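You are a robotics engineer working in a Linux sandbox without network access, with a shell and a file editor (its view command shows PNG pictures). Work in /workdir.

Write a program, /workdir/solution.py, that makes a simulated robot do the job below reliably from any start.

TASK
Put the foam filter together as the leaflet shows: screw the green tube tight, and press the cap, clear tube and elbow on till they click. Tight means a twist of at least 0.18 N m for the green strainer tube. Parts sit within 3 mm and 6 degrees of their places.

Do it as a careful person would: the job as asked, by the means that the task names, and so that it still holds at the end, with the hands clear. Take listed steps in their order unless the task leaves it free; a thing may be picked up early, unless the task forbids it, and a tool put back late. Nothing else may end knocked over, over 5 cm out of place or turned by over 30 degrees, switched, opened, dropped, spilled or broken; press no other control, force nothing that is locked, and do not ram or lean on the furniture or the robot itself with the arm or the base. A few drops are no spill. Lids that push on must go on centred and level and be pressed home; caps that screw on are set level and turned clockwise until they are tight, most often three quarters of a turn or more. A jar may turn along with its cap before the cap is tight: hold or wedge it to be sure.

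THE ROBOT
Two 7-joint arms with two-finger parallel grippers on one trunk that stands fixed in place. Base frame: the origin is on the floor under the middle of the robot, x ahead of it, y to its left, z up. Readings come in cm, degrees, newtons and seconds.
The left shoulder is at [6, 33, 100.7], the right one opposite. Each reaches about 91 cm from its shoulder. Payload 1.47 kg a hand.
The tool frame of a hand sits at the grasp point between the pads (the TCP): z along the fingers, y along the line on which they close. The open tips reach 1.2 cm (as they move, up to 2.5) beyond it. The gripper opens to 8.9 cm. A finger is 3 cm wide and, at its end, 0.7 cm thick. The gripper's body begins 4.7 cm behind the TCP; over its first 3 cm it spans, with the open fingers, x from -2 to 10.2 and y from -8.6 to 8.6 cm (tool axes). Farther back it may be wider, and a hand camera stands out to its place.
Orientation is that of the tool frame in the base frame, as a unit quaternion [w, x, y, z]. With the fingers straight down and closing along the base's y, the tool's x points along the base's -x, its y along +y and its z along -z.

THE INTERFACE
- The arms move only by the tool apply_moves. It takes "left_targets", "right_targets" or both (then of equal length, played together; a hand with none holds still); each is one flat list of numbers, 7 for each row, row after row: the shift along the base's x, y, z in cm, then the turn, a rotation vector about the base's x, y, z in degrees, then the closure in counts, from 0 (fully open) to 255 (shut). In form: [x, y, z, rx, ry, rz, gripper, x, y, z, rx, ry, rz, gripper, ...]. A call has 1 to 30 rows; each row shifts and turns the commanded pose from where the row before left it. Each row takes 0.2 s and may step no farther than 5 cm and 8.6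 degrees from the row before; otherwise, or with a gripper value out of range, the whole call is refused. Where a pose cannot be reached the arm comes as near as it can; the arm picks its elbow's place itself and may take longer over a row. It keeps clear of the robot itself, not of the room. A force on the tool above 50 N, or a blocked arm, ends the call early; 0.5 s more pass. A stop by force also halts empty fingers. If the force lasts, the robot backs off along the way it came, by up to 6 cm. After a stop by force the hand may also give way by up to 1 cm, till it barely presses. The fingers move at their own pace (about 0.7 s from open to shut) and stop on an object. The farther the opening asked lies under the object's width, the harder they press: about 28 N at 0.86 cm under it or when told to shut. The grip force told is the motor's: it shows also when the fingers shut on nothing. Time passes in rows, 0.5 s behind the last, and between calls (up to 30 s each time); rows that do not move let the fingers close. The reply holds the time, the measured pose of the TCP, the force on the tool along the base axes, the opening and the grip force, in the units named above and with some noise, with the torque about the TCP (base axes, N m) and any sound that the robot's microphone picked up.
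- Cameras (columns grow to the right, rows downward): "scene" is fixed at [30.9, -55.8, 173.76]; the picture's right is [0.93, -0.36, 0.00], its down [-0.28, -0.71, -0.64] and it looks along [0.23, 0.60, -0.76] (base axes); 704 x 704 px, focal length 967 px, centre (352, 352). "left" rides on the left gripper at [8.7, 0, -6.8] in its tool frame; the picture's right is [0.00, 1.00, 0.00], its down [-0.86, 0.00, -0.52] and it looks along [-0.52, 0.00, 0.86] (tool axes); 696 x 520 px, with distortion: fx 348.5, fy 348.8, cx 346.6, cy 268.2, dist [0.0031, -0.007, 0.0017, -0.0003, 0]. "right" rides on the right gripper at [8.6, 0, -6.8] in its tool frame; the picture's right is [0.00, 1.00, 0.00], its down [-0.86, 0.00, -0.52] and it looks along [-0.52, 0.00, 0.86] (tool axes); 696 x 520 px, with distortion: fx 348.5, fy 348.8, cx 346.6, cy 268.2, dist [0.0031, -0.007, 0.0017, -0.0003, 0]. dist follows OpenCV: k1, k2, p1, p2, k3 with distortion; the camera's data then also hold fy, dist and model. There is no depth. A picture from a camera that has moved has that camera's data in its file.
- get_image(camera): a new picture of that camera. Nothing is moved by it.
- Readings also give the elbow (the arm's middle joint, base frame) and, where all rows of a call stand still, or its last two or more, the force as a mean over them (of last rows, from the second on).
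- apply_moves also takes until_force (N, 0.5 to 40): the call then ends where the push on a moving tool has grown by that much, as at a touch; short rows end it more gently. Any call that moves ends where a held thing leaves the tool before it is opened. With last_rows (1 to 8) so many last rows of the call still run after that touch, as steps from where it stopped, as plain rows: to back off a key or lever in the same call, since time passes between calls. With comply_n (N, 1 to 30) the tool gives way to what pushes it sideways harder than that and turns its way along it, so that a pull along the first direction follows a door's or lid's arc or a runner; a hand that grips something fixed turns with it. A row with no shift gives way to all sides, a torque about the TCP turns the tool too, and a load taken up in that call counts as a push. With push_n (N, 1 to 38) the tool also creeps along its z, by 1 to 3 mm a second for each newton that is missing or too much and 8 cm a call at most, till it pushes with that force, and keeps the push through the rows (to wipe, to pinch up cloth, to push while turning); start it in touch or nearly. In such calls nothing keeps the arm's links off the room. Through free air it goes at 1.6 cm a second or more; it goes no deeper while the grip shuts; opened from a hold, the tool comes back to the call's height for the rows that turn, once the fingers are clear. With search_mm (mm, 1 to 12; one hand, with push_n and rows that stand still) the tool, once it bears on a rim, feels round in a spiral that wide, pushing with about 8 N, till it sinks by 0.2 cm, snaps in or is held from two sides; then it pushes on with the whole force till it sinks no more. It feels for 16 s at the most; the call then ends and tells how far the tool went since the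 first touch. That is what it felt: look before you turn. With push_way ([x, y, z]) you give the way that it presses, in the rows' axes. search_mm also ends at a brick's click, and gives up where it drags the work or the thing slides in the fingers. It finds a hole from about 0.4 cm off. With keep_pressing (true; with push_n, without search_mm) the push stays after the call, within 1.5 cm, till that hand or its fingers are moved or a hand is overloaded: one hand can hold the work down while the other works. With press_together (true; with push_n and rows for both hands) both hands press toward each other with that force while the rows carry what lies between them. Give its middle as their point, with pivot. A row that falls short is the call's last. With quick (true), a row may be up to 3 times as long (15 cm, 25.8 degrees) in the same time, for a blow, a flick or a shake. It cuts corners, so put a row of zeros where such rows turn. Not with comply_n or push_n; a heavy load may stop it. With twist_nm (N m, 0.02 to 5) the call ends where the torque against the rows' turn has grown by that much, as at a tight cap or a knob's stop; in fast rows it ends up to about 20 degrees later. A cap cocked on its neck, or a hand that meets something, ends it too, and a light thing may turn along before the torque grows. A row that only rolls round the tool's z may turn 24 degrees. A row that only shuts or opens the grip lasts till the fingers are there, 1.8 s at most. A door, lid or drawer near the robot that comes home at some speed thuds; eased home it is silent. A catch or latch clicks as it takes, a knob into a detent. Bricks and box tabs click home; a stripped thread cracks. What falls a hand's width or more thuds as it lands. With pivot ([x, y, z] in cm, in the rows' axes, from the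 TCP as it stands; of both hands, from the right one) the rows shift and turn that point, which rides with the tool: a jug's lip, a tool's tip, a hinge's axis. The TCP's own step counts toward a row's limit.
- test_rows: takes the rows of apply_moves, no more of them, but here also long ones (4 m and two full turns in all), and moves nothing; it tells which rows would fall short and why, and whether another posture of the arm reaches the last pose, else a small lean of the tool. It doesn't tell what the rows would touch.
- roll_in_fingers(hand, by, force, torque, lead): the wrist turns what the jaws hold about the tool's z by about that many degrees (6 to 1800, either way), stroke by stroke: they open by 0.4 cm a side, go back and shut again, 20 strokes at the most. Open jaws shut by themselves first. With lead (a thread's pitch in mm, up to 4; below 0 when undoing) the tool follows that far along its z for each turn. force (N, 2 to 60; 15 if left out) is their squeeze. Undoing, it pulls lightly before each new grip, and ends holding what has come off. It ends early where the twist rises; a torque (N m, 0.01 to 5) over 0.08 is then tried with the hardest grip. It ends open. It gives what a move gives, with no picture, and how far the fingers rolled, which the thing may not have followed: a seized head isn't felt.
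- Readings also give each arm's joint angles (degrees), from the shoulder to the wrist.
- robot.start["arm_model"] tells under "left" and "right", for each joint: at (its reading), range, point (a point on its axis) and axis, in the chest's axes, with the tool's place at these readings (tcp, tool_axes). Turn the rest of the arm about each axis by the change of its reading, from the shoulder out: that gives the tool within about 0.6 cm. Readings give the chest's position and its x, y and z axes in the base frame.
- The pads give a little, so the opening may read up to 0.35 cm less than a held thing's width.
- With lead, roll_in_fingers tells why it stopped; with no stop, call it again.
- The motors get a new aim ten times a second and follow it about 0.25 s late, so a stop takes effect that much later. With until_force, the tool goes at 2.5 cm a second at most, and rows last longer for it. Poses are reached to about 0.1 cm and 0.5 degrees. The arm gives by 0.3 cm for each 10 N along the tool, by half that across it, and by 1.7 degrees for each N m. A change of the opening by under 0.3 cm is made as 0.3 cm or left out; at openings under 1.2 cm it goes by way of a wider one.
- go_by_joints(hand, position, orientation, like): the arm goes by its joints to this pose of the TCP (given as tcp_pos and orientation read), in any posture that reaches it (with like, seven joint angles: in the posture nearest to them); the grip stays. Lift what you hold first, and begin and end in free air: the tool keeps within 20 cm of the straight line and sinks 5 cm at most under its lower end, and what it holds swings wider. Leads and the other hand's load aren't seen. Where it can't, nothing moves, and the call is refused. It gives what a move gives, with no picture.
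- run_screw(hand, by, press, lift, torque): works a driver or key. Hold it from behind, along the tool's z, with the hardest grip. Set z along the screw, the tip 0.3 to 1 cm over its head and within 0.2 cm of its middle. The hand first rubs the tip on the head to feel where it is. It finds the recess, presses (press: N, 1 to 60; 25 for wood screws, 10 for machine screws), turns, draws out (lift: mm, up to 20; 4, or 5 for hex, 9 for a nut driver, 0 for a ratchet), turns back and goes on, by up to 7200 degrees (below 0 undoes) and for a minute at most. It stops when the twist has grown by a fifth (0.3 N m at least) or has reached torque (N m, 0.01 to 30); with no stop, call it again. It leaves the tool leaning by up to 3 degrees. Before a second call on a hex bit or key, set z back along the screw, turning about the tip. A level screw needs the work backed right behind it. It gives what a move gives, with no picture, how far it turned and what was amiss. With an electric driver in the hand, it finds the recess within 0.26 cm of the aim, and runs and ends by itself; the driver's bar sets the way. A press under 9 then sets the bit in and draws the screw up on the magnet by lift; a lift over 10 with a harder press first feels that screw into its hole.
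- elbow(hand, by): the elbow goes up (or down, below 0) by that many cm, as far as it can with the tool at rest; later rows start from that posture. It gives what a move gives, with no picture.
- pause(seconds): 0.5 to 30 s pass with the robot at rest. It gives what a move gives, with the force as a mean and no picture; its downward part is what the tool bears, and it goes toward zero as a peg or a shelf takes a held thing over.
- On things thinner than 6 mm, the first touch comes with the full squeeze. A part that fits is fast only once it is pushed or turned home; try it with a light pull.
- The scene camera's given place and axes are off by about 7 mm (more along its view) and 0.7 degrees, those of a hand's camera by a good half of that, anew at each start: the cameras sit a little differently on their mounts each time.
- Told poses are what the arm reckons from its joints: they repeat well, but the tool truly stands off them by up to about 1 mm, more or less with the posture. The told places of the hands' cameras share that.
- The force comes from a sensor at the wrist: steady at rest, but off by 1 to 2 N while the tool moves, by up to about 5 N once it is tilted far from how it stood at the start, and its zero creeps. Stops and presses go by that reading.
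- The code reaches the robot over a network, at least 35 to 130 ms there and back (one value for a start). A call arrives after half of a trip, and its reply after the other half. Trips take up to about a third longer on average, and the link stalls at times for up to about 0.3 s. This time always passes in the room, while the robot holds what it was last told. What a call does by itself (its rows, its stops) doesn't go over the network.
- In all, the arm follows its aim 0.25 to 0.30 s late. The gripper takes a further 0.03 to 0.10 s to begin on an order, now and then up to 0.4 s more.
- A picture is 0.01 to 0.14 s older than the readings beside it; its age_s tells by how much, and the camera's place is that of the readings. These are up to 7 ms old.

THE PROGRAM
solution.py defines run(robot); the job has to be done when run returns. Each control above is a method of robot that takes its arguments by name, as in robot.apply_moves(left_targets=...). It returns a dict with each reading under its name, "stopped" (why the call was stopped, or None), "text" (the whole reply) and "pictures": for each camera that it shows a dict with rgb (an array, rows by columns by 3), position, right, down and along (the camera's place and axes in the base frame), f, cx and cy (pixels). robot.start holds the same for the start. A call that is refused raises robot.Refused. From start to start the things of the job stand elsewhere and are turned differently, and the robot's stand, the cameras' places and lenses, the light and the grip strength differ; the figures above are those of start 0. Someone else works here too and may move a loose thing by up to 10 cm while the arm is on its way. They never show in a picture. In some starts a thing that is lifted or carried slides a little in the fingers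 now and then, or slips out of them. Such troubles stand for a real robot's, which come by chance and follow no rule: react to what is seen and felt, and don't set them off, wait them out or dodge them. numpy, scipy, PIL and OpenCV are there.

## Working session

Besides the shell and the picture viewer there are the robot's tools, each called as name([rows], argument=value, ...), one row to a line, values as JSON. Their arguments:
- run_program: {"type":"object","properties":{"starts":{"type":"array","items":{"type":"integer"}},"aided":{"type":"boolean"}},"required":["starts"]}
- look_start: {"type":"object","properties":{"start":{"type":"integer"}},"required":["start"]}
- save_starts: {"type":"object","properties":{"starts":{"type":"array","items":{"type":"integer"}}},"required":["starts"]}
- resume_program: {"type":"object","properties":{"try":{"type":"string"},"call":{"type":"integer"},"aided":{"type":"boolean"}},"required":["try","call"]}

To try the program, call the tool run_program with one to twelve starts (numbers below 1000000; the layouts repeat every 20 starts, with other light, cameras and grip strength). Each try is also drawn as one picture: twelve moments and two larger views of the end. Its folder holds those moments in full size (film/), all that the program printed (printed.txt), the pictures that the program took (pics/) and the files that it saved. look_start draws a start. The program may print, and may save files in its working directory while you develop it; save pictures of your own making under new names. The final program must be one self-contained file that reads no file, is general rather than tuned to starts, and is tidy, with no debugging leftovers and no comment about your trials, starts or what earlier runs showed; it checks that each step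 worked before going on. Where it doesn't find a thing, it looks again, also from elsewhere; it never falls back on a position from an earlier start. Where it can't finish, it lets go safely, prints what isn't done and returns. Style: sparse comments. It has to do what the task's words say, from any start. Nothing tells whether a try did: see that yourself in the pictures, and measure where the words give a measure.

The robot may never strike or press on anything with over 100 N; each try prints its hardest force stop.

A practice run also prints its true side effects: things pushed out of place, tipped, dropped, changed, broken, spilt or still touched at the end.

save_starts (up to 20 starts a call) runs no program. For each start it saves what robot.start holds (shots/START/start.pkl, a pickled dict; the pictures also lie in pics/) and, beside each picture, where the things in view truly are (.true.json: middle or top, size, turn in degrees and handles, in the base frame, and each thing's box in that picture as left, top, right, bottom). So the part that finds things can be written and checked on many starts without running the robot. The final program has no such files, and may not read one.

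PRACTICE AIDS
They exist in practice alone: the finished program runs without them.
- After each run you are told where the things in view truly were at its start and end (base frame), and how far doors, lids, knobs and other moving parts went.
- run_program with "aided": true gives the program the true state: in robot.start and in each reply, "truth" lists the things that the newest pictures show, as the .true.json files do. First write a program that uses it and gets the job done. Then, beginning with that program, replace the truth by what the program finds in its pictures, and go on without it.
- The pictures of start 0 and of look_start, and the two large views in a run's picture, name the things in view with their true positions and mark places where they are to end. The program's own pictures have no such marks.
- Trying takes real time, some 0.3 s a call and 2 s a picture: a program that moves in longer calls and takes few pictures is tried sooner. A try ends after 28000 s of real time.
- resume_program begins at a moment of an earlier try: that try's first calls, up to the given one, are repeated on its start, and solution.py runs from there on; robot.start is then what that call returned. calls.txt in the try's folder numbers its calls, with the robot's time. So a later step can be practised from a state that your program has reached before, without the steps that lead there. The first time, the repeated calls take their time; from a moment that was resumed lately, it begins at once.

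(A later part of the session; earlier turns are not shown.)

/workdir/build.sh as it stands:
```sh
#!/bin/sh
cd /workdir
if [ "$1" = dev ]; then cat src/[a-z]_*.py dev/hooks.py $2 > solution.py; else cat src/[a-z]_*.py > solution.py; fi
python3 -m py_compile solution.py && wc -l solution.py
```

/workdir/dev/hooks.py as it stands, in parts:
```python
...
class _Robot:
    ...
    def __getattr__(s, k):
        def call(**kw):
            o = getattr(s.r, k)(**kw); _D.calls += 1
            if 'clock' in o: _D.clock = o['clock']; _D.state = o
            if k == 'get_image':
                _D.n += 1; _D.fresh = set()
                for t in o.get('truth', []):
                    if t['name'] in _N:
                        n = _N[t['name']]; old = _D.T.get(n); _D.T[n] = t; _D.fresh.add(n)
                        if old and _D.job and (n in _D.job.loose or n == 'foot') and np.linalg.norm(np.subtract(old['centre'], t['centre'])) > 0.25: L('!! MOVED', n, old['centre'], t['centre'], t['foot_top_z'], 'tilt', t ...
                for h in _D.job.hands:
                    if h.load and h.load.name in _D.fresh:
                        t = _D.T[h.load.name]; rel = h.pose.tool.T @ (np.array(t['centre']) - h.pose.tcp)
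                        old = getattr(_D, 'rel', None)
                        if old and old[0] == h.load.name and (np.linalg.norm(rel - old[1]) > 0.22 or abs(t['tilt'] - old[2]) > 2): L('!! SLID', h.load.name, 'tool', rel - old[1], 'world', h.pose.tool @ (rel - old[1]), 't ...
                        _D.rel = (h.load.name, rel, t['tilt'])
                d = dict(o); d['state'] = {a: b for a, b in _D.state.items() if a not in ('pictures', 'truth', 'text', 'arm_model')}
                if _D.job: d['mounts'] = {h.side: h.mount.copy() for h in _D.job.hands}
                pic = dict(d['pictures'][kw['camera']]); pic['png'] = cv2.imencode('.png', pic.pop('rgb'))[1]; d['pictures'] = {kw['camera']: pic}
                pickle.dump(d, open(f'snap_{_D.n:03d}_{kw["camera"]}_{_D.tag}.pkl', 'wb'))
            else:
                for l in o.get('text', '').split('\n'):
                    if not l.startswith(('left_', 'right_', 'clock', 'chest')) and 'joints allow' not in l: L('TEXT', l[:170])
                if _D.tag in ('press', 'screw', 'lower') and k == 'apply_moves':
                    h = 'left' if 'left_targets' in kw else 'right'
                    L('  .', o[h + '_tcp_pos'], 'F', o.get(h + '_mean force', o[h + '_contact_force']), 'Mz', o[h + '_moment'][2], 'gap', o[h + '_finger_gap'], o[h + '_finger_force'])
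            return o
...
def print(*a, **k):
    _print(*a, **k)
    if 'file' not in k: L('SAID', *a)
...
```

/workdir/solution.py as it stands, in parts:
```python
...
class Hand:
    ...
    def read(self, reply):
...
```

run_program(starts=[112,113,114,115,116,117,118,119,120,128], aided=false)

```text
start 112: the program ran to its end; ended at 651 s after 465 calls; force stops 0; side effects: none; picture: runs/017_start112/film.png
truly, at the start (base frame, cm): weighted filter foot middle [53.4, 10.2, 77.9], turned 153.0 degrees; ceramic bead cartridge middle [53.1, 37.5, 76.7], turned -88.0 degrees; coarse black foam ring middle [43.1, 26.7, 76.5], turned -88.0 degrees; medium blue foam ring middle [42.7, 37.1, 76.3], turned -88.0 degrees; fine yellow foam ring middle [53.5, 27.1, 76.2], turned -88.0 degrees; blue air stone middle [47.2, -21.9, 76.9], turned -88.0 degrees; green strainer tube middle [52.5, -16.3, 79.1], turned -88.0 degrees; black filter cap middle [41.0, -16.6, 76.6], turned -88.0 degrees; clear lift tube middle [52.8, -27.8, 78.4], turned -88.0 degrees; black outlet elbow middle [42.1, -28.1, 77.2], turned 2.0 degrees; foam tray middle [48.1, 32.1, 75.6], turned -88.0 degrees; fittings tray middle [46.7, -21.9, 75.7], turned -88.0 degrees; foam filter leaflet middle [76.0, 15.5, 88.3], turned -90.0 degrees
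truly, at the end (base frame, cm): weighted filter foot middle [53.6, 10.3, 77.9], turned 129.0 degrees; ceramic bead cartridge middle [53.7, 10.3, 78.3], turned -142.0 degrees; fine yellow foam ring middle [53.6, 10.2, 85.2], turned -103.0 degrees; black filter cap middle [53.6, 10.3, 87.3], turned 25.0 degrees; clear lift tube middle [53.6, 10.3, 90.5], turned -43.0 degrees; black outlet elbow middle [54.2, 10.6, 94.3], turned 25.0 degrees; foam tray middle [48.1, 32.1, 75.6], turned -88.0 degrees; tare key middle [64.4, -36.5, 77.7], slid to -0.0 (shut 0.0, open 0.2); on/off key middle [65.3, -33.7, 77.7], slid to -0.0 (shut 0.0, open 0.2); fittings tray middle [46.7, -21.9, 75.7], turned -88.0 degrees; tape strip middle [72.8, 43.3, 80.1], turned -79.0 degrees; digital scale middle [72.1, -33.5, 76.9], turned -109.0 degrees; foam filter leaflet middle [76.0, 15.5, 88.3], turned -90.0 degrees; twisted tape scrap middle [61.5, 51.8, 75.3], turned -112.0 degrees; tape roll middle [78.7, 44.4, 79.6], turned to 0.0 degrees (shut 0.0, open 360.0); tape dispenser middle [76.9, 44.1, 77.7], turned -79.0 degrees
truly, parts that move: box near wall turns from 0 (shut) to 90 (open) degrees: -0 at the start, -0 to -0 on the way, -0 at the end; tare key slides from 0 (shut) to 2 (open) mm: -0 at the start, -0 to -0 on the way, -0 at the end; on/off key slides from 0 (shut) to 2 (open) mm: -0 at the start, -0 to -0 on the way, -0 at the end; tape roll turns from 0 (shut) to 360 (open) degrees: 0 at the start, 0 to 0 on the way, 0 at the end
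Trying again: the cartridge has left the fingers.
The filter is put together.

start 113: the program ran to its end; ended at 591 s after 420 calls; force stops 0; side effects: none; picture: runs/017_start113/film.png
truly, at the start (base frame, cm): weighted filter foot middle [64.7, -1.7, 77.9], turned -117.0 degrees; ceramic bead cartridge middle [65.9, 28.4, 76.7], turned -84.0 degrees; coarse black foam ring middle [56.6, 17.0, 76.5], turned -84.0 degrees; medium blue foam ring middle [55.5, 27.4, 76.3], turned -84.0 degrees; fine yellow foam ring middle [66.9, 18.1, 76.2], turned -84.0 degrees; blue air stone middle [56.2, -25.2, 76.9], turned -87.0 degrees; green strainer tube middle [61.4, -19.4, 79.1], turned -87.0 degrees; black filter cap middle [49.9, -20.0, 76.6], turned -87.0 degrees; clear lift tube middle [61.9, -30.9, 78.4], turned -87.0 degrees; black outlet elbow middle [51.2, -31.4, 77.2], turned 3.0 degrees; fittings tray middle [55.7, -25.2, 75.7], turned -87.0 degrees; foam tray middle [61.2, 22.7, 75.6], turned -84.0 degrees; on/off key middle [75.3, -38.7, 77.7], slid to -0.0 (shut 0.0, open 0.2); tare key middle [74.4, -41.5, 77.7], slid to -0.0 (shut 0.0, open 0.2); twisted tape scrap middle [71.5, 46.8, 75.3], turned -112.0 degrees; digital scale middle [82.1, -38.5, 76.9], turned -108.0 degrees
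truly, at the end (base frame, cm): weighted filter foot middle [64.5, -1.5, 77.9], turned -119.0 degrees; ceramic bead cartridge middle [64.4, -1.5, 78.3], turned -87.0 degrees; coarse black foam ring middle [64.5, -1.5, 81.5], turned -106.0 degrees; medium blue foam ring middle [64.5, -1.5, 83.5], turned -106.0 degrees; fine yellow foam ring middle [64.4, -1.5, 85.2], turned -107.0 degrees; blue air stone middle [64.5, -1.5, 84.7], turned -82.0 degrees; green strainer tube middle [64.5, -1.5, 83.3], turned -84.0 degrees; black filter cap middle [64.5, -1.5, 87.3], turned 29.0 degrees; clear lift tube middle [64.5, -1.5, 90.5], turned -61.0 degrees; black outlet elbow middle [65.1, -1.2, 94.3], turned 30.0 degrees; fittings tray middle [55.7, -25.2, 75.7], turned -87.0 degrees; foam tray middle [61.2, 22.7, 75.6], turned -84.0 degrees; tare key middle [74.4, -41.5, 77.7], slid to -0.0 (shut 0.0, open 0.2); on/off key middle [75.3, -38.7, 77.7], slid to -0.0 (shut 0.0, open 0.2); digital scale middle [82.1, -38.5, 76.9], turned -108.0 degrees
truly, parts that move: on/off key slides from 0 (shut) to 2 (open) mm: -0 at the start, -0 to -0 on the way, -0 at the end; tare key slides from 0 (shut) to 2 (open) mm: -0 at the start, -0 to -0 on the way, -0 at the end; tape roll turns from 0 (shut) to 360 (open) degrees: 0 at the start, 0 to 0 on the way, 0 at the end
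The filter is put together.

start 114: the program ran to its end; ended at 624 s after 428 calls; force stops 0; side effects: none; picture: runs/017_start114/film.png
truly, at the start (base frame, cm): weighted filter foot middle [50.4, -4.2, 77.9], turned 125.0 degrees; ceramic bead cartridge middle [51.0, 25.5, 76.7], turned -87.0 degrees; coarse black foam ring middle [41.2, 14.5, 76.5], turned -87.0 degrees; medium blue foam ring middle [40.7, 24.9, 76.3], turned -87.0 degrees; fine yellow foam ring middle [51.6, 15.1, 76.2], turned -87.0 degrees; blue air stone middle [46.5, -30.4, 76.9], turned -91.0 degrees; green strainer tube middle [52.1, -25.0, 79.1], turned -91.0 degrees; black filter cap middle [40.6, -24.8, 76.6], turned -91.0 degrees; clear lift tube middle [51.9, -36.5, 78.4], turned -91.0 degrees; black outlet elbow middle [41.1, -36.3, 77.2], turned -1.0 degrees; fittings tray middle [46.0, -30.4, 75.7], turned -91.0 degrees; foam tray middle [46.1, 20.0, 75.6], turned -87.0 degrees; foam filter leaflet middle [73.9, 6.7, 88.3], turned -90.0 degrees; on/off key middle [65.3, -43.7, 77.7], slid to -0.0 (shut 0.0, open 0.2); tare key middle [64.4, -46.5, 77.7], slid to -0.0 (shut 0.0, open 0.2); tape strip middle [72.8, 33.3, 80.1], turned -79.0 degrees
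truly, at the end (base frame, cm): weighted filter foot middle [50.1, -4.1, 77.9], turned 125.0 degrees; ceramic bead cartridge middle [50.1, -4.1, 78.3], turned -101.0 degrees; coarse black foam ring middle [50.2, -4.1, 81.5], turned -94.0 degrees; medium blue foam ring middle [50.2, -4.1, 83.5], turned -111.0 degrees; fine yellow foam ring middle [50.2, -4.2, 85.2], turned -108.0 degrees; blue air stone middle [50.1, -4.0, 84.7], turned -66.0 degrees; green strainer tube middle [50.1, -4.1, 83.3], turned -65.0 degrees; black filter cap middle [50.1, -4.1, 87.3], turned 33.0 degrees; clear lift tube middle [50.1, -4.1, 90.5], turned -72.0 degrees; black outlet elbow middle [50.7, -3.7, 94.3], turned 33.0 degrees; fittings tray middle [46.0, -30.3, 75.7], turned -91.0 degrees; on/off key middle [65.3, -43.7, 77.7], slid to -0.0 (shut 0.0, open 0.2); tape strip middle [72.8, 33.3, 80.1], turned -79.0 degrees; twisted tape scrap middle [61.5, 41.8, 75.3], turned -112.0 degrees; foam tray middle [46.1, 20.0, 75.6], turned -87.0 degrees; tare key middle [64.4, -46.5, 77.7], slid to -0.0 (shut 0.0, open 0.2)
truly, parts that move: on/off key slides from 0 (shut) to 2 (open) mm: -0 at the start, -0 to -0 on the way, -0 at the end; tare key slides from 0 (shut) to 2 (open) mm: -0 at the start, -0 to -0 on the way, -0 at the end; right near flap turns from 90 (shut) to 0 (open) degrees: 0.1 at the start, 0.1 to 0.1 on the way, 0.1 at the end; box near wall turns from 0 (shut) to 90 (open) degrees: -0 at the start, -0 to -0 on the way, -0 at the end; right lower flap turns from 90 (shut) to 0 (open) degrees: 0 at the start, 0 to 0 on the way, 0 at the end; tape roll turns from 0 (shut) to 360 (open) degrees: 0 at the start, 0 to 0 on the way, 0 at the end
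The filter is put together.

start 115: the program ran to its end; ended at 589 s after 414 calls; force stops 0; side effects: none; picture: runs/017_start115/film.png
truly, at the start (base frame, cm): weighted filter foot middle [65.0, 0.4, 77.9], turned -25.0 degrees; ceramic bead cartridge middle [67.8, 35.2, 76.7], turned -100.0 degrees; coarse black foam ring middle [55.7, 26.8, 76.5], turned -100.0 degrees; medium blue foam ring middle [57.5, 37.0, 76.3], turned -100.0 degrees; fine yellow foam ring middle [66.0, 25.0, 76.2], turned -100.0 degrees; blue air stone middle [57.3, -23.6, 76.9], turned -89.0 degrees; green strainer tube middle [62.7, -18.0, 79.1], turned -89.0 degrees; black filter cap middle [51.2, -18.3, 76.6], turned -89.0 degrees; clear lift tube middle [62.9, -29.5, 78.4], turned -89.0 degrees; black outlet elbow middle [52.1, -29.7, 77.2], turned 1.0 degrees; foam tray middle [61.8, 31.0, 75.6], turned -100.0 degrees
truly, at the end (base frame, cm): weighted filter foot middle [65.1, 0.2, 77.9], turned -24.0 degrees; ceramic bead cartridge middle [65.1, 0.1, 78.3], turned -131.0 degrees; coarse black foam ring middle [65.1, 0.2, 81.5], turned -134.0 degrees; medium blue foam ring middle [65.1, 0.2, 83.5], turned -134.0 degrees; fine yellow foam ring middle [65.0, 0.2, 85.2], turned -125.0 degrees; blue air stone middle [65.1, 0.2, 84.7], turned -62.0 degrees; green strainer tube middle [65.1, 0.2, 83.3], turned -81.0 degrees; black filter cap middle [65.1, 0.2, 87.3], turned 28.0 degrees; clear lift tube middle [65.1, 0.2, 90.5], turned -62.0 degrees; black outlet elbow middle [65.7, 0.5, 94.3], turned 29.0 degrees; foam tray middle [61.8, 31.0, 75.6], turned -100.0 degrees; fittings tray middle [56.8, -23.6, 75.7], turned -89.0 degrees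; tare key middle [74.4, -36.5, 77.7], slid to -0.0 (shut 0.0, open 0.2); on/off key middle [75.3, -33.7, 77.7], slid to -0.0 (shut 0.0, open 0.2); twisted tape scrap middle [71.5, 51.8, 75.3], turned -112.0 degrees; right near flap middle [87.0, 53.6, 95.0], turned to 0.1 degrees (shut 90.0, open 0.0)
truly, parts that move: right near flap turns from 90 (shut) to 0 (open) degrees: 0.1 at the start, 0.1 to 0.1 on the way, 0.1 at the end; tare key slides from 0 (shut) to 2 (open) mm: -0 at the start, -0 to -0 on the way, -0 at the end; on/off key slides from 0 (shut) to 2 (open) mm: -0 at the start, -0 to -0 on the way, -0 at the end; tape roll turns from 0 (shut) to 360 (open) degrees: 0 at the start, 0 to 0 on the way, 0 at the end
The filter is put together.

start 116: the program ran to its end; ended at 586 s after 415 calls; force stops 0; side effects: none; picture: runs/017_start116/film.png
truly, at the start (base frame, cm): weighted filter foot middle [52.5, 4.6, 77.9], turned 136.0 degrees; ceramic bead cartridge middle [52.6, 31.3, 76.7], turned -97.0 degrees; coarse black foam ring middle [40.9, 22.3, 76.5], turned -97.0 degrees; medium blue foam ring middle [42.2, 32.6, 76.3], turned -97.0 degrees; fine yellow foam ring middle [51.3, 20.9, 76.2], turned -97.0 degrees; blue air stone middle [46.8, -23.5, 76.9], turned -88.0 degrees; green strainer tube middle [52.1, -17.9, 79.1], turned -88.0 degrees; black filter cap middle [40.6, -18.2, 76.6], turned -88.0 degrees; clear lift tube middle [52.5, -29.4, 78.4], turned -88.0 degrees; black outlet elbow middle [41.7, -29.7, 77.2], turned 2.0 degrees; foam tray middle [46.8, 26.8, 75.6], turned -97.0 degrees; fittings tray middle [46.3, -23.5, 75.7], turned -88.0 degrees; foam filter leaflet middle [76.0, 15.5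, 88.3], turned -90.0 degrees; on/off key middle [65.3, -33.7, 77.7], slid to -0.0 (shut 0.0, open 0.2); tare key middle [64.4, -36.5, 77.7], slid to -0.0 (shut 0.0, open 0.2); twisted tape scrap middle [61.5, 51.8, 75.3], turned -112.0 degrees
truly, at the end (base frame, cm): weighted filter foot middle [52.6, 4.7, 77.9], turned 134.0 degrees; ceramic bead cartridge middle [52.7, 4.7, 78.3], turned -119.0 degrees; coarse black foam ring middle [52.6, 4.7, 81.5], turned -110.0 degrees; medium blue foam ring middle [52.6, 4.7, 83.5], turned -133.0 degrees; fine yellow foam ring middle [52.6, 4.7, 85.2], turned -113.0 degrees; blue air stone middle [52.6, 4.8, 84.7], turned -64.0 degrees; green strainer tube middle [52.6, 4.7, 83.3], turned -77.0 degrees; black filter cap middle [52.6, 4.7, 87.3], turned 40.0 degrees; clear lift tube middle [52.6, 4.7, 90.5], turned -64.0 degrees; black outlet elbow middle [53.2, 5.1, 94.3], turned 40.0 degrees; tare key middle [64.4, -36.5, 77.7], slid to -0.0 (shut 0.0, open 0.2); on/off key middle [65.3, -33.7, 77.7], slid to -0.0 (shut 0.0, open 0.2); foam tray middle [46.8, 26.8, 75.6], turned -97.0 degrees; fittings tray middle [46.3, -23.5, 75.7], turned -88.0 degrees; tape strip middle [72.8, 43.3, 80.1], turned -79.0 degrees; digital scale middle [72.1, -33.5, 76.9], turned -109.0 degrees
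truly, parts that move: on/off key slides from 0 (shut) to 2 (open) mm: -0 at the start, -0 to -0 on the way, -0 at the end; tare key slides from 0 (shut) to 2 (open) mm: -0 at the start, -0 to -0 on the way, -0 at the end; right near flap turns from 90 (shut) to 0 (open) degrees: 0.1 at the start, 0.1 to 0.1 on the way, 0.1 at the end; tape roll turns from 0 (shut) to 360 (open) degrees: 0 at the start, 0 to 0 on the way, 0 at the end
The filter is put together.

start 117: the program ran to its end; ended at 641 s after 426 calls; force stops 0; side effects: none; picture: runs/017_start117/film.png
truly, at the start (base frame, cm): weighted filter foot middle [70.2, 9.3, 77.9], turned 126.0 degrees; ceramic bead cartridge middle [71.0, 35.7, 76.7], turned -88.0 degrees; coarse black foam ring middle [61.0, 24.9, 76.5], turned -88.0 degrees; medium blue foam ring middle [60.6, 35.3, 76.3], turned -88.0 degrees; fine yellow foam ring middle [71.4, 25.3, 76.2], turned -88.0 degrees; blue air stone middle [61.1, -19.7, 76.9], turned -90.0 degrees; green strainer tube middle [66.6, -14.3, 79.1], turned -90.0 degrees; black filter cap middle [55.1, -14.2, 76.6], turned -90.0 degrees; clear lift tube middle [66.6, -25.8, 78.4], turned -90.0 degrees; black outlet elbow middle [55.8, -25.7, 77.2], turned 0.0 degrees; foam tray middle [66.0, 30.3, 75.6], turned -88.0 degrees
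truly, at the end (base frame, cm): weighted filter foot middle [70.1, 9.3, 77.9], turned 119.0 degrees; ceramic bead cartridge middle [70.1, 9.3, 78.3], turned -118.0 degrees; coarse black foam ring middle [70.1, 9.3, 81.5], turned -82.0 degrees; medium blue foam ring middle [70.1, 9.3, 83.5], turned -114.0 degrees; fine yellow foam ring middle [70.1, 9.3, 85.2], turned -98.0 degrees; black filter cap middle [70.1, 9.3, 87.3], turned 32.0 degrees; clear lift tube middle [70.1, 9.3, 90.5], turned -64.0 degrees; black outlet elbow middle [70.7, 9.7, 94.3], turned 33.0 degrees; foam tray middle [66.0, 30.3, 75.6], turned -88.0 degrees; fittings tray middle [60.6, -19.7, 75.7], turned -90.0 degrees; tare key middle [79.4, -36.5, 77.7], slid to -0.0 (shut 0.0, open 0.2); on/off key middle [80.3, -33.7, 77.7], slid to -0.0 (shut 0.0, open 0.2); twisted tape scrap middle [76.5, 51.8, 75.3], turned -112.0 degrees
truly, parts that move: tare key slides from 0 (shut) to 2 (open) mm: -0 at the start, -0 to -0 on the way, -0 at the end; on/off key slides from 0 (shut) to 2 (open) mm: -0 at the start, -0 to -0 on the way, -0 at the end
The filter is put together.

start 118: the program ran to its end; ended at 637 s after 453 calls; force stops 0; side effects: none; picture: runs/017_start118/film.png
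truly, at the start (base frame, cm): weighted filter foot middle [54.4, 10.9, 77.9], turned 104.0 degrees; ceramic bead cartridge middle [57.3, 39.5, 76.7], turned -96.0 degrees; coarse black foam ring middle [45.8, 30.2, 76.5], turned -96.0 degrees; medium blue foam ring middle [46.9, 40.6, 76.3], turned -96.0 degrees; fine yellow foam ring middle [56.2, 29.1, 76.2], turned -96.0 degrees; blue air stone middle [46.3, -21.3, 76.9], turned -92.0 degrees; green strainer tube middle [52.0, -16.1, 79.1], turned -92.0 degrees; black filter cap middle [40.5, -15.6, 76.6], turned -92.0 degrees; clear lift tube middle [51.5, -27.6, 78.4], turned -92.0 degrees; black outlet elbow middle [40.8, -27.1, 77.2], turned -2.0 degrees; fittings tray middle [45.8, -21.3, 75.7], turned -92.0 degrees; foam tray middle [51.6, 34.9, 75.6], turned -96.0 degrees; foam filter leaflet middle [75.4, 21.5, 88.3], turned -90.0 degrees; on/off key middle [65.3, -28.7, 77.7], slid to -0.0 (shut 0.0, open 0.2); tare key middle [64.4, -31.5, 77.7], slid to -0.0 (shut 0.0, open 0.2)
truly, at the end (base frame, cm): weighted filter foot middle [54.6, 10.7, 77.9], turned 92.0 degrees; ceramic bead cartridge middle [54.7, 10.7, 78.3], turned -119.0 degrees; coarse black foam ring middle [54.6, 10.7, 81.5], turned -111.0 degrees; medium blue foam ring middle [54.6, 10.7, 83.5], turned -127.0 degrees; fine yellow foam ring middle [54.6, 10.7, 85.2], turned -115.0 degrees; black filter cap middle [54.6, 10.7, 87.3], turned 44.0 degrees; clear lift tube middle [54.6, 10.7, 90.5], turned -37.0 degrees; black outlet elbow middle [55.1, 11.2, 94.3], turned 45.0 degrees; foam tray middle [51.6, 34.9, 75.6], turned -96.0 degrees; tare key middle [64.4, -31.5, 77.7], slid to -0.0 (shut 0.0, open 0.2); on/off key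 middle [65.3, -28.7, 77.7], slid to -0.0 (shut 0.0, open 0.2); fittings tray middle [45.8, -21.2, 75.7], turned -92.0 degrees; foam filter leaflet middle [75.4, 21.5, 88.3], turned -90.0 degrees; digital scale middle [72.1, -28.5, 76.9], turned -109.0 degrees; right near flap middle [77.0, 58.6, 95.0], turned to 0.1 degrees (shut 90.0, open 0.0); right lower flap middle [81.6, 58.6, 94.7], turned to 0.0 degrees (shut 90.0, open 0.0)
truly, parts that move: on/off key slides from 0 (shut) to 2 (open) mm: -0 at the start, -0 to -0 on the way, -0 at the end; tare key slides from 0 (shut) to 2 (open) mm: -0 at the start, -0 to -0 on the way, -0 at the end; right near flap turns from 90 (shut) to 0 (open) degrees: 0.1 at the start, 0.1 to 0.1 on the way, 0.1 at the end; right lower flap turns from 90 (shut) to 0 (open) degrees: 0 at the start, 0 to 0 on the way, 0 at the end; tape roll turns from 0 (shut) to 360 (open) degrees: 0 at the start, 0 to 0 on the way, 0 at the end
The filter is put together.

start 119: the program ran to its end; ended at 588 s after 424 calls; force stops 0; side effects: none; picture: runs/017_start119/film.png
truly, at the start (base frame, cm): weighted filter foot middle [70.9, 0.5, 77.9], turned 3.0 degrees; ceramic bead cartridge middle [71.3, 31.9, 76.7], turned -90.0 degrees; coarse black foam ring middle [60.9, 21.4, 76.5], turned -90.0 degrees; medium blue foam ring middle [60.9, 31.8, 76.3], turned -90.0 degrees; fine yellow foam ring middle [71.3, 21.5, 76.2], turned -90.0 degrees; blue air stone middle [66.0, -19.0, 76.9], turned -92.0 degrees; green strainer tube middle [71.6, -13.7, 79.1], turned -92.0 degrees; black filter cap middle [60.2, -13.3, 76.6], turned -92.0 degrees; clear lift tube middle [71.3, -25.2, 78.4], turned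 -92.0 degrees; black outlet elbow middle [60.5, -24.8, 77.2], turned -2.0 degrees; fittings tray middle [65.5, -19.0, 75.7], turned -92.0 degrees
truly, at the end (base frame, cm): weighted filter foot middle [71.0, 0.2, 77.9], turned -3.0 degrees; ceramic bead cartridge middle [71.0, 0.2, 78.3], turned -121.0 degrees; coarse black foam ring middle [71.0, 0.3, 81.5], turned -101.0 degrees; medium blue foam ring middle [71.0, 0.3, 83.5], turned -109.0 degrees; fine yellow foam ring middle [71.1, 0.3, 85.2], turned -103.0 degrees; blue air stone middle [71.0, 0.4, 84.7], turned -73.0 degrees; green strainer tube middle [71.0, 0.2, 83.3], turned -138.0 degrees; black filter cap middle [71.0, 0.2, 87.3], turned 29.0 degrees; clear lift tube middle [71.0, 0.2, 90.5], turned -72.0 degrees; black outlet elbow middle [71.7, 0.6, 94.3], turned 28.0 degrees; foam tray middle [66.1, 26.7, 75.6], turned -90.0 degrees; fittings tray middle [65.5, -19.1, 75.7], turned -92.0 degrees; on/off key middle [85.3, -33.7, 77.7], slid to -0.0 (shut 0.0, open 0.2)
truly, parts that move: tare key slides from 0 (shut) to 2 (open) mm: -0 at the start, -0 to -0 on the way, -0 at the end; on/off key slides from 0 (shut) to 2 (open) mm: -0 at the start, -0 to -0 on the way, -0 at the end
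The filter is put together.

start 120: the program ran to its end; ended at 641 s after 456 calls; force stops 0; side effects: none; picture: runs/017_start120/film.png
truly, at the start (base frame, cm): weighted filter foot middle [70.4, 18.5, 77.9], turned 20.0 degrees; ceramic bead cartridge middle [70.1, 44.1, 76.7], turned -88.0 degrees; coarse black foam ring middle [60.1, 33.2, 76.5], turned -88.0 degrees; medium blue foam ring middle [59.7, 43.6, 76.3], turned -88.0 degrees; fine yellow foam ring middle [70.5, 33.7, 76.2], turned -88.0 degrees; blue air stone middle [66.8, -12.1, 76.9], turned -88.0 degrees; green strainer tube middle [72.1, -6.4, 79.1], turned -88.0 degrees; black filter cap middle [60.6, -6.8, 76.6], turned -88.0 degrees; clear lift tube middle [72.6, -17.9, 78.4], turned -88.0 degrees; black outlet elbow middle [61.8, -18.3, 77.2], turned 2.0 degrees; foam tray middle [65.1, 38.7, 75.6], turned -88.0 degrees; plastic scoop middle [83.5, -64.1, 77.1], turned 90.0 degrees
truly, at the end (base frame, cm): weighted filter foot middle [70.2, 18.6, 77.9], turned 9.0 degrees; ceramic bead cartridge middle [70.3, 18.5, 78.3], turned -124.0 degrees; coarse black foam ring middle [70.3, 18.6, 81.5], turned -91.0 degrees; medium blue foam ring middle [70.3, 18.6, 83.5], turned -114.0 degrees; fine yellow foam ring middle [70.3, 18.5, 85.2], turned -102.0 degrees; black filter cap middle [70.2, 18.6, 87.3], turned 38.0 degrees; clear lift tube middle [70.2, 18.6, 90.5], turned -65.0 degrees; black outlet elbow middle [70.8, 19.0, 94.3], turned 38.0 degrees; foam tray middle [65.1, 38.7, 75.6], turned -88.0 degrees; fittings tray middle [66.3, -12.0, 75.7], turned -88.0 degrees
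truly, parts that move: tare key slides from 0 (shut) to 2 (open) mm: -0 at the start, -0 to -0 on the way, -0 at the end; tape roll turns from 0 (shut) to 360 (open) degrees: 0 at the start, 0 to 0 on the way, 0 at the end; right near flap turns from 90 (shut) to 0 (open) degrees: 0.1 at the start, 0.1 to 0.1 on the way, 0.1 at the end; on/off key slides from 0 (shut) to 2 (open) mm: -0 at the start, -0 to -0 on the way, -0 at the end
Trying again: the cartridge has left the fingers.
The filter is put together.

start 128: the program ran to its end; ended at 611 s after 423 calls; force stops 0; side effects: none; picture: runs/017_start128/film.png
truly, at the start (base frame, cm): weighted filter foot middle [58.9, 9.3, 77.9], turned -87.0 degrees; ceramic bead cartridge middle [66.5, 36.1, 76.7], turned -91.0 degrees; coarse black foam ring middle [55.9, 25.9, 76.5], turned -91.0 degrees; medium blue foam ring middle [56.1, 36.3, 76.3], turned -91.0 degrees; fine yellow foam ring middle [66.3, 25.7, 76.2], turned -91.0 degrees; blue air stone middle [55.8, -22.7, 76.9], turned -89.0 degrees; green strainer tube middle [61.2, -17.1, 79.1], turned -89.0 degrees; black filter cap middle [49.7, -17.3, 76.6], turned -89.0 degrees; clear lift tube middle [61.4, -28.6, 78.4], turned -89.0 degrees; black outlet elbow middle [50.7, -28.8, 77.2], turned 1.0 degrees; fittings tray middle [55.3, -22.7, 75.7], turned -89.0 degrees; foam tray middle [61.2, 31.0, 75.6], turned -91.0 degrees; on/off key middle [75.3, -33.7, 77.7], slid to -0.0 (shut 0.0, open 0.2)
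truly, at the end (base frame, cm): weighted filter foot middle [58.8, 9.5, 77.9], turned -86.0 degrees; ceramic bead cartridge middle [58.9, 9.5, 78.3], turned -118.0 degrees; coarse black foam ring middle [58.8, 9.5, 81.5], turned -105.0 degrees; medium blue foam ring middle [58.9, 9.5, 83.5], turned -124.0 degrees; fine yellow foam ring middle [58.8, 9.5, 85.2], turned -104.0 degrees; green strainer tube middle [58.8, 9.5, 83.3], turned -82.0 degrees; black filter cap middle [58.8, 9.5, 87.3], turned 38.0 degrees; clear lift tube middle [58.8, 9.5, 90.5], turned -55.0 degrees; foam tray middle [61.2, 31.0, 75.6], turned -91.0 degrees; fittings tray middle [55.3, -22.5, 75.7], turned -89.0 degrees; tare key middle [74.4, -36.5, 77.7], slid to -0.0 (shut 0.0, open 0.2); on/off key middle [75.3, -33.7, 77.7], slid to -0.0 (shut 0.0, open 0.2); twisted tape scrap middle [71.5, 51.8, 75.3], turned -112.0 degrees; tape strip middle [82.8, 43.3, 80.1], turned -79.0 degrees; digital scale middle [82.1, -33.5, 76.9], turned -109.0 degrees; foam filter leaflet middle [84.6, 15.9, 88.3], turned -90.0 degrees
truly, parts that move: on/off key slides from 0 (shut) to 2 (open) mm: -0 at the start, -0 to -0 on the way, -0 at the end; tare key slides from 0 (shut) to 2 (open) mm: -0 at the start, -0 to -0 on the way, -0 at the end; tape roll turns from 0 (shut) to 360 (open) degrees: 0 at the start, 0 to 0 on the way, 0 at the end
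The filter is put together.
```

```bash
cd /workdir && md5sum solution.py && ls runs/017_start112 && ls runs/017_start112/pics | head -30 && ls runs/017_start128/pics | tail -6 && sed -n 25,50p runs/017_start112/calls.txt | cut -c1-220; python3 -c "
import json,glob
f=sorted(glob.glob('runs/017_start128/pics/*.json'))[-1]; print(f,open(f).read()[:700])"
```

```text
febbfe86e905211943689d6304dfb4d7  solution.py
calls.txt
film
film.png
pics
printed.txt
solution.py
000_left.json
000_left.png
000_right.json
000_right.png
000_scene.json
000_scene.png
005_left.json
005_left.png
006_right.json
006_right.png
010_left.json
010_left.png
015_left.json
015_left.png
021_right.json
021_right.png
027_right.json
027_right.png
033_left.json
033_left.png
036_left.json
036_left.png
044_left.json
044_left.png
052_left.json
052_left.png
057_left.json
057_left.png
061_left.json
061_left.png
448_right.json
448_right.png
463_right.json
463_right.png
465_right.json
465_right.png
25 56.0 s apply_moves
26 56.0 s get_image
27 57.2 s apply_moves
28 57.3 s get_image
29 58.4 s apply_moves
30 60.8 s apply_moves
31 61.8 s apply_moves
32 63.5 s apply_moves
33 65.0 s apply_moves
34 66.0 s apply_moves
35 66.0 s get_image
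36 67.7 s apply_moves
37 69.5 s apply_moves
38 70.5 s apply_moves
39 71.8 s apply_moves
40 73.2 s apply_moves
41 74.3 s elbow
42 74.3 s get_image
43 76.0 s apply_moves
44 77.0 s elbow
45 78.6 s apply_moves
46 78.7 s get_image
47 81.0 s apply_moves
48 82.0 s elbow
49 82.1 s get_image
50 83.3 s apply_moves
runs/017_start128/pics/465_right.json {"position": [60.97, 11.27, 110.6], "right": [0.6263, -0.7795, -0.0013], "down": [-0.7708, -0.619, -0.1506], "along": [0.1166, 0.0954, -0.9886], "f": 348.5, "cx": 346.6, "cy": 268.2, "fy": 348.8, "dist": [0.0031, -0.007, 0.0017, -0.0003, 0], "model": "radial", "age_s": 0.119}
```

```bash
cd /workdir && python3 - <<'E'
import cv2,glob,numpy as np
rows=[]
for r in ('017_start112','017_start120'):
    fs=sorted(glob.glob(f'runs/{r}/pics/*.png'))[9:17]; T=[]
    for f in fs:
        im=cv2.resize(cv2.imread(f),(464,347)); cv2.putText(im,r[-3:]+' '+f.split('/')[-1],(5,20),0,.6,(255,0,255),2); T.append(im)
    rows+=[np.hstack(T[:4]),np.hstack(T[4:])]
cv2.imwrite('/tmp/m.png',np.vstack(rows))
E
```

```text
(no output)
```

View /tmp/m.png

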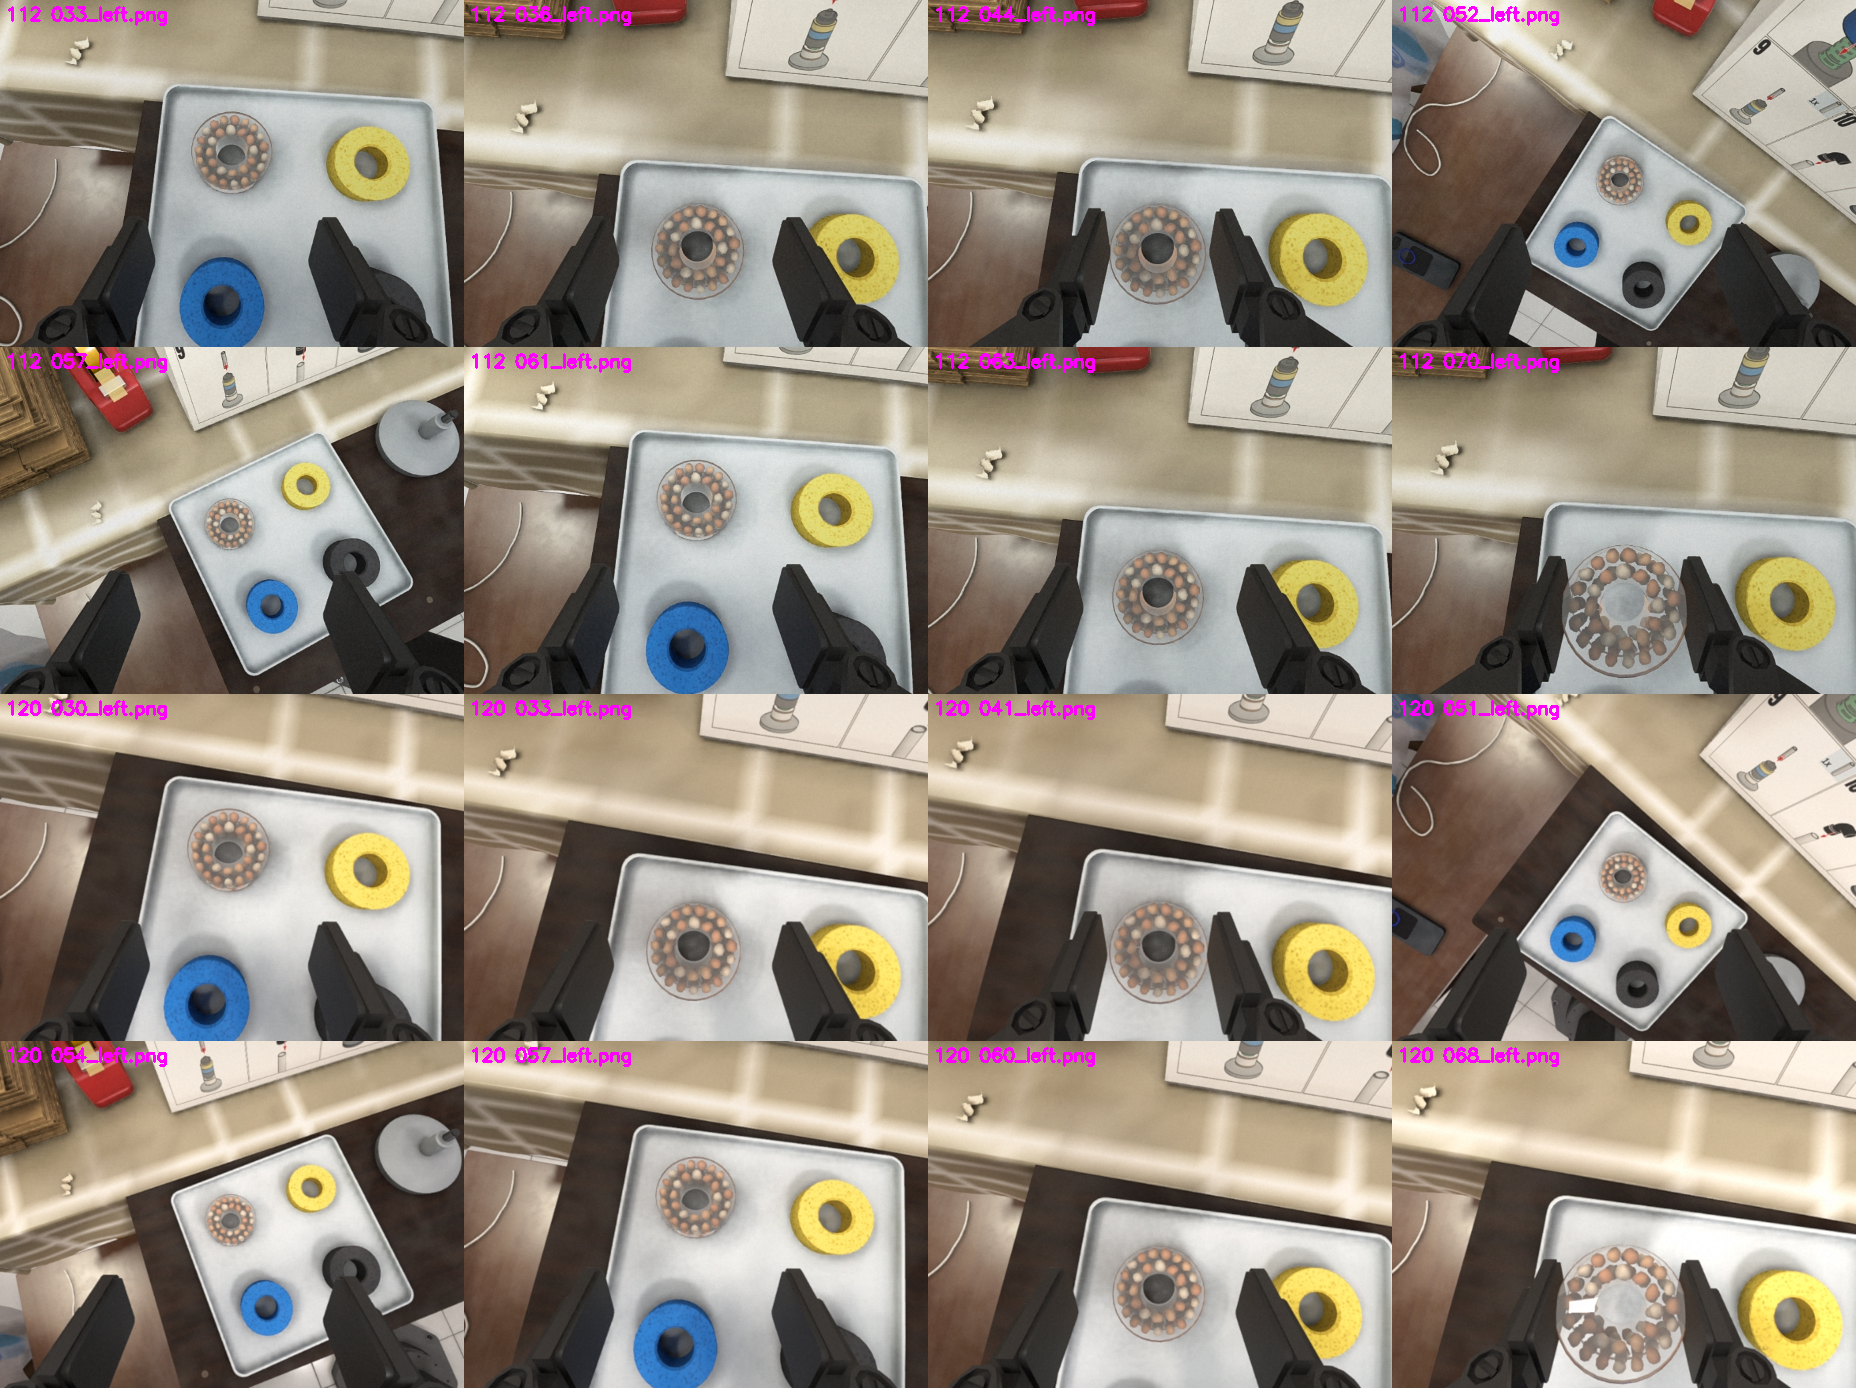

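```bash
cd /workdir && python3 - <<'E'
import cv2,glob,numpy as np
T=[]
for r in ('017_start128',):
    for f in sorted(glob.glob(f'runs/{r}/pics/*.png'))[-2:]:
        im=cv2.resize(cv2.imread(f)[100:420,190:510],(640,640),interpolation=cv2.INTER_CUBIC); im=(255*(im/255.)**.7).astype('uint8'); cv2.putText(im,r[-3:]+' '+f.split('/')[-1],(5,20),0,.6,(255,0,255),2); T.append(im)
cv2.imwrite('/tmp/m.png',np.hstack(T))
E
for s in 112 113 114 115 116 117 118 119 120 128; do python3 - $s <<'E'
import sys
L=[l.split() for l in open(f'/workdir/runs/017_start{sys.argv[1]}/calls.txt') if l[0].isdigit()]
P=[(int(l[0]),float(l[1])) for l in L if l[3]=='get_image']
a,b=max(zip(P,P[1:]),key=lambda p:p[1][1]-p[0][1]); print(sys.argv[1],'screwing between calls',a[0],b[0],'%.0f s'%(b[1]-a[1]),'last call',L[-1][0])
E
done
```

```text
112 screwing between calls 101 185 154 s last call 465
113 screwing between calls 88 166 146 s last call 420
114 screwing between calls 90 168 150 s last call 428
115 screwing between calls 76 154 146 s last call 414
116 screwing between calls 77 154 144 s last call 415
117 screwing between calls 76 160 164 s last call 426
118 screwing between calls 92 174 148 s last call 453
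119 screwing between calls 89 168 144 s last call 424
120 screwing between calls 96 180 153 s last call 456
128 screwing between calls 89 167 148 s last call 423
```

View /tmp/m.png

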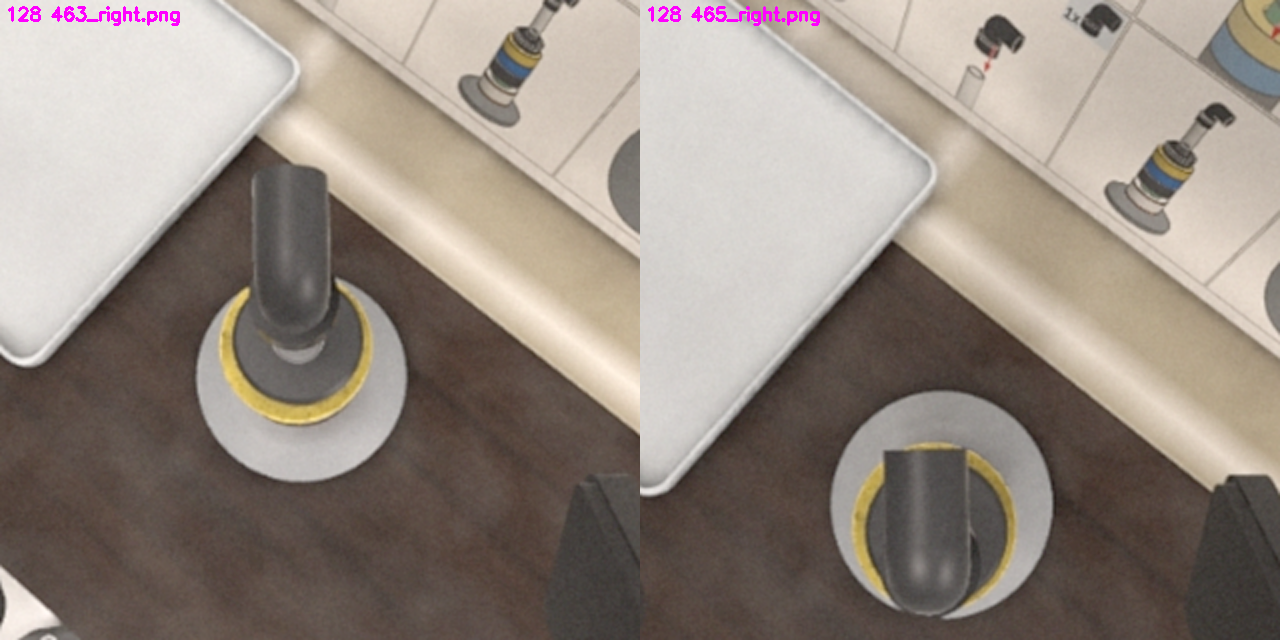

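```bash
cd /workdir && cmp solution.py old/v1.py && sed -i "s/_D.tag in ('press', 'screw', 'lower')/_D.tag in ('press', 'screw', 'lower', 'pick')/" dev/hooks.py && ./build.sh dev
```

```text
1418 solution.py
```

run_program(starts=[112,119,120], aided=true)

```text
start 112: the program ran to its end; ended at 721 s after 513 calls; force stops 0; side effects: none; picture: runs/018_start112/film.png
truly, at the start (base frame, cm): weighted filter foot middle [53.4, 10.2, 77.9], turned 153.0 degrees; ceramic bead cartridge middle [53.1, 37.5, 76.7], turned -88.0 degrees; coarse black foam ring middle [43.1, 26.7, 76.5], turned -88.0 degrees; medium blue foam ring middle [42.7, 37.1, 76.3], turned -88.0 degrees; fine yellow foam ring middle [53.5, 27.1, 76.2], turned -88.0 degrees; blue air stone middle [47.2, -21.9, 76.9], turned -88.0 degrees; green strainer tube middle [52.5, -16.3, 79.1], turned -88.0 degrees; black filter cap middle [41.0, -16.6, 76.6], turned -88.0 degrees; clear lift tube middle [52.8, -27.8, 78.4], turned -88.0 degrees; black outlet elbow middle [42.1, -28.1, 77.2], turned 2.0 degrees; foam tray middle [48.1, 32.1, 75.6], turned -88.0 degrees; fittings tray middle [46.7, -21.9, 75.7], turned -88.0 degrees; foam filter leaflet middle [76.0, 15.5, 88.3], turned -90.0 degrees
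truly, at the end (base frame, cm): weighted filter foot middle [53.0, 10.0, 77.9], turned 141.0 degrees; ceramic bead cartridge middle [53.0, 10.0, 78.3], turned -129.0 degrees; fine yellow foam ring middle [52.9, 10.0, 85.2], turned -107.0 degrees; black filter cap middle [53.0, 10.0, 87.3], turned 19.0 degrees; black outlet elbow middle [53.7, 10.2, 94.3], turned 20.0 degrees; foam tray middle [48.1, 32.1, 75.6], turned -88.0 degrees; tare key middle [64.4, -36.5, 77.7], slid to -0.0 (shut 0.0, open 0.2); on/off key middle [65.3, -33.7, 77.7], slid to -0.0 (shut 0.0, open 0.2); fittings tray middle [46.7, -21.9, 75.7], turned -88.0 degrees; tape strip middle [72.8, 43.3, 80.1], turned -79.0 degrees; digital scale middle [72.1, -33.5, 76.9], turned -109.0 degrees; foam filter leaflet middle [76.0, 15.5, 88.3], turned -90.0 degrees; twisted tape scrap middle [61.5, 51.8, 75.3], turned -112.0 degrees; tape roll middle [78.7, 44.4, 79.6], turned to 0.0 degrees (shut 0.0, open 360.0); tape dispenser middle [76.9, 44.1, 77.7], turned -79.0 degrees
truly, parts that move: box near wall turns from 0 (shut) to 90 (open) degrees: -0 at the start, -0 to -0 on the way, -0 at the end; tare key slides from 0 (shut) to 2 (open) mm: -0 at the start, -0 to -0 on the way, -0 at the end; on/off key slides from 0 (shut) to 2 (open) mm: -0 at the start, -0 to -0 on the way, -0 at the end; tape roll turns from 0 (shut) to 360 (open) degrees: 0 at the start, 0 to 0 on the way, 0 at the end
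Trying again: the green tube does not go on.
The filter is put together.

start 119: the program ran to its end; ended at 578 s after 412 calls; force stops 0; side effects: none; picture: runs/018_start119/film.png
truly, at the start (base frame, cm): weighted filter foot middle [70.9, 0.5, 77.9], turned 3.0 degrees; ceramic bead cartridge middle [71.3, 31.9, 76.7], turned -90.0 degrees; coarse black foam ring middle [60.9, 21.4, 76.5], turned -90.0 degrees; medium blue foam ring middle [60.9, 31.8, 76.3], turned -90.0 degrees; fine yellow foam ring middle [71.3, 21.5, 76.2], turned -90.0 degrees; blue air stone middle [66.0, -19.0, 76.9], turned -92.0 degrees; green strainer tube middle [71.6, -13.7, 79.1], turned -92.0 degrees; black filter cap middle [60.2, -13.3, 76.6], turned -92.0 degrees; clear lift tube middle [71.3, -25.2, 78.4], turned -92.0 degrees; black outlet elbow middle [60.5, -24.8, 77.2], turned -2.0 degrees; fittings tray middle [65.5, -19.0, 75.7], turned -92.0 degrees
truly, at the end (base frame, cm): weighted filter foot middle [71.1, 0.5, 77.9], turned 1.0 degrees; ceramic bead cartridge middle [71.1, 0.4, 78.3], turned -117.0 degrees; coarse black foam ring middle [71.1, 0.5, 81.5], turned -105.0 degrees; medium blue foam ring middle [71.1, 0.5, 83.5], turned -115.0 degrees; fine yellow foam ring middle [71.1, 0.5, 85.2], turned -106.0 degrees; blue air stone middle [71.1, 0.6, 84.7], turned -72.0 degrees; green strainer tube middle [71.1, 0.5, 83.3], turned -89.0 degrees; black filter cap middle [71.1, 0.5, 87.3], turned 29.0 degrees; clear lift tube middle [71.1, 0.5, 90.5], turned -72.0 degrees; black outlet elbow middle [71.7, 0.8, 94.3], turned 30.0 degrees; foam tray middle [66.1, 26.7, 75.6], turned -90.0 degrees; fittings tray middle [65.5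, -19.1, 75.7], turned -91.0 degrees; tare key middle [84.4, -36.5, 77.7], slid to -0.0 (shut 0.0, open 0.2); on/off key middle [85.3, -33.7, 77.7], slid to -0.0 (shut 0.0, open 0.2)
truly, parts that move: tare key slides from 0 (shut) to 2 (open) mm: -0 at the start, -0 to -0 on the way, -0 at the end; on/off key slides from 0 (shut) to 2 (open) mm: -0 at the start, -0 to -0 on the way, -0 at the end
The filter is put together.

start 120: the program ran to its end; ended at 609 s after 437 calls; force stops 0; side effects: none; picture: runs/018_start120/film.png
truly, at the start (base frame, cm): weighted filter foot middle [70.4, 18.5, 77.9], turned 20.0 degrees; ceramic bead cartridge middle [70.1, 44.1, 76.7], turned -88.0 degrees; coarse black foam ring middle [60.1, 33.2, 76.5], turned -88.0 degrees; medium blue foam ring middle [59.7, 43.6, 76.3], turned -88.0 degrees; fine yellow foam ring middle [70.5, 33.7, 76.2], turned -88.0 degrees; blue air stone middle [66.8, -12.1, 76.9], turned -88.0 degrees; green strainer tube middle [72.1, -6.4, 79.1], turned -88.0 degrees; black filter cap middle [60.6, -6.8, 76.6], turned -88.0 degrees; clear lift tube middle [72.6, -17.9, 78.4], turned -88.0 degrees; black outlet elbow middle [61.8, -18.3, 77.2], turned 2.0 degrees; foam tray middle [65.1, 38.7, 75.6], turned -88.0 degrees; plastic scoop middle [83.5, -64.1, 77.1], turned 90.0 degrees
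truly, at the end (base frame, cm): weighted filter foot middle [70.3, 18.9, 77.9], turned 8.0 degrees; ceramic bead cartridge middle [70.4, 18.9, 78.3], turned -121.0 degrees; coarse black foam ring middle [70.3, 18.8, 81.5], turned -105.0 degrees; medium blue foam ring middle [70.3, 18.9, 83.5], turned -115.0 degrees; fine yellow foam ring middle [70.3, 18.8, 85.2], turned -101.0 degrees; black filter cap middle [70.3, 18.9, 87.3], turned 38.0 degrees; clear lift tube middle [70.3, 18.9, 90.5], turned -64.0 degrees; black outlet elbow middle [70.9, 19.3, 94.3], turned 36.0 degrees; foam tray middle [65.1, 38.7, 75.6], turned -88.0 degrees; fittings tray middle [66.4, -12.1, 75.7], turned -88.0 degrees
truly, parts that move: tare key slides from 0 (shut) to 2 (open) mm: -0 at the start, -0 to -0 on the way, -0 at the end; tape roll turns from 0 (shut) to 360 (open) degrees: 0 at the start, 0 to 0 on the way, 0 at the end; right near flap turns from 90 (shut) to 0 (open) degrees: 0.1 at the start, 0.1 to 0.1 on the way, 0.1 at the end; on/off key slides from 0 (shut) to 2 (open) mm: -0 at the start, -0 to -0 on the way, -0 at the end
The filter is put together.
```

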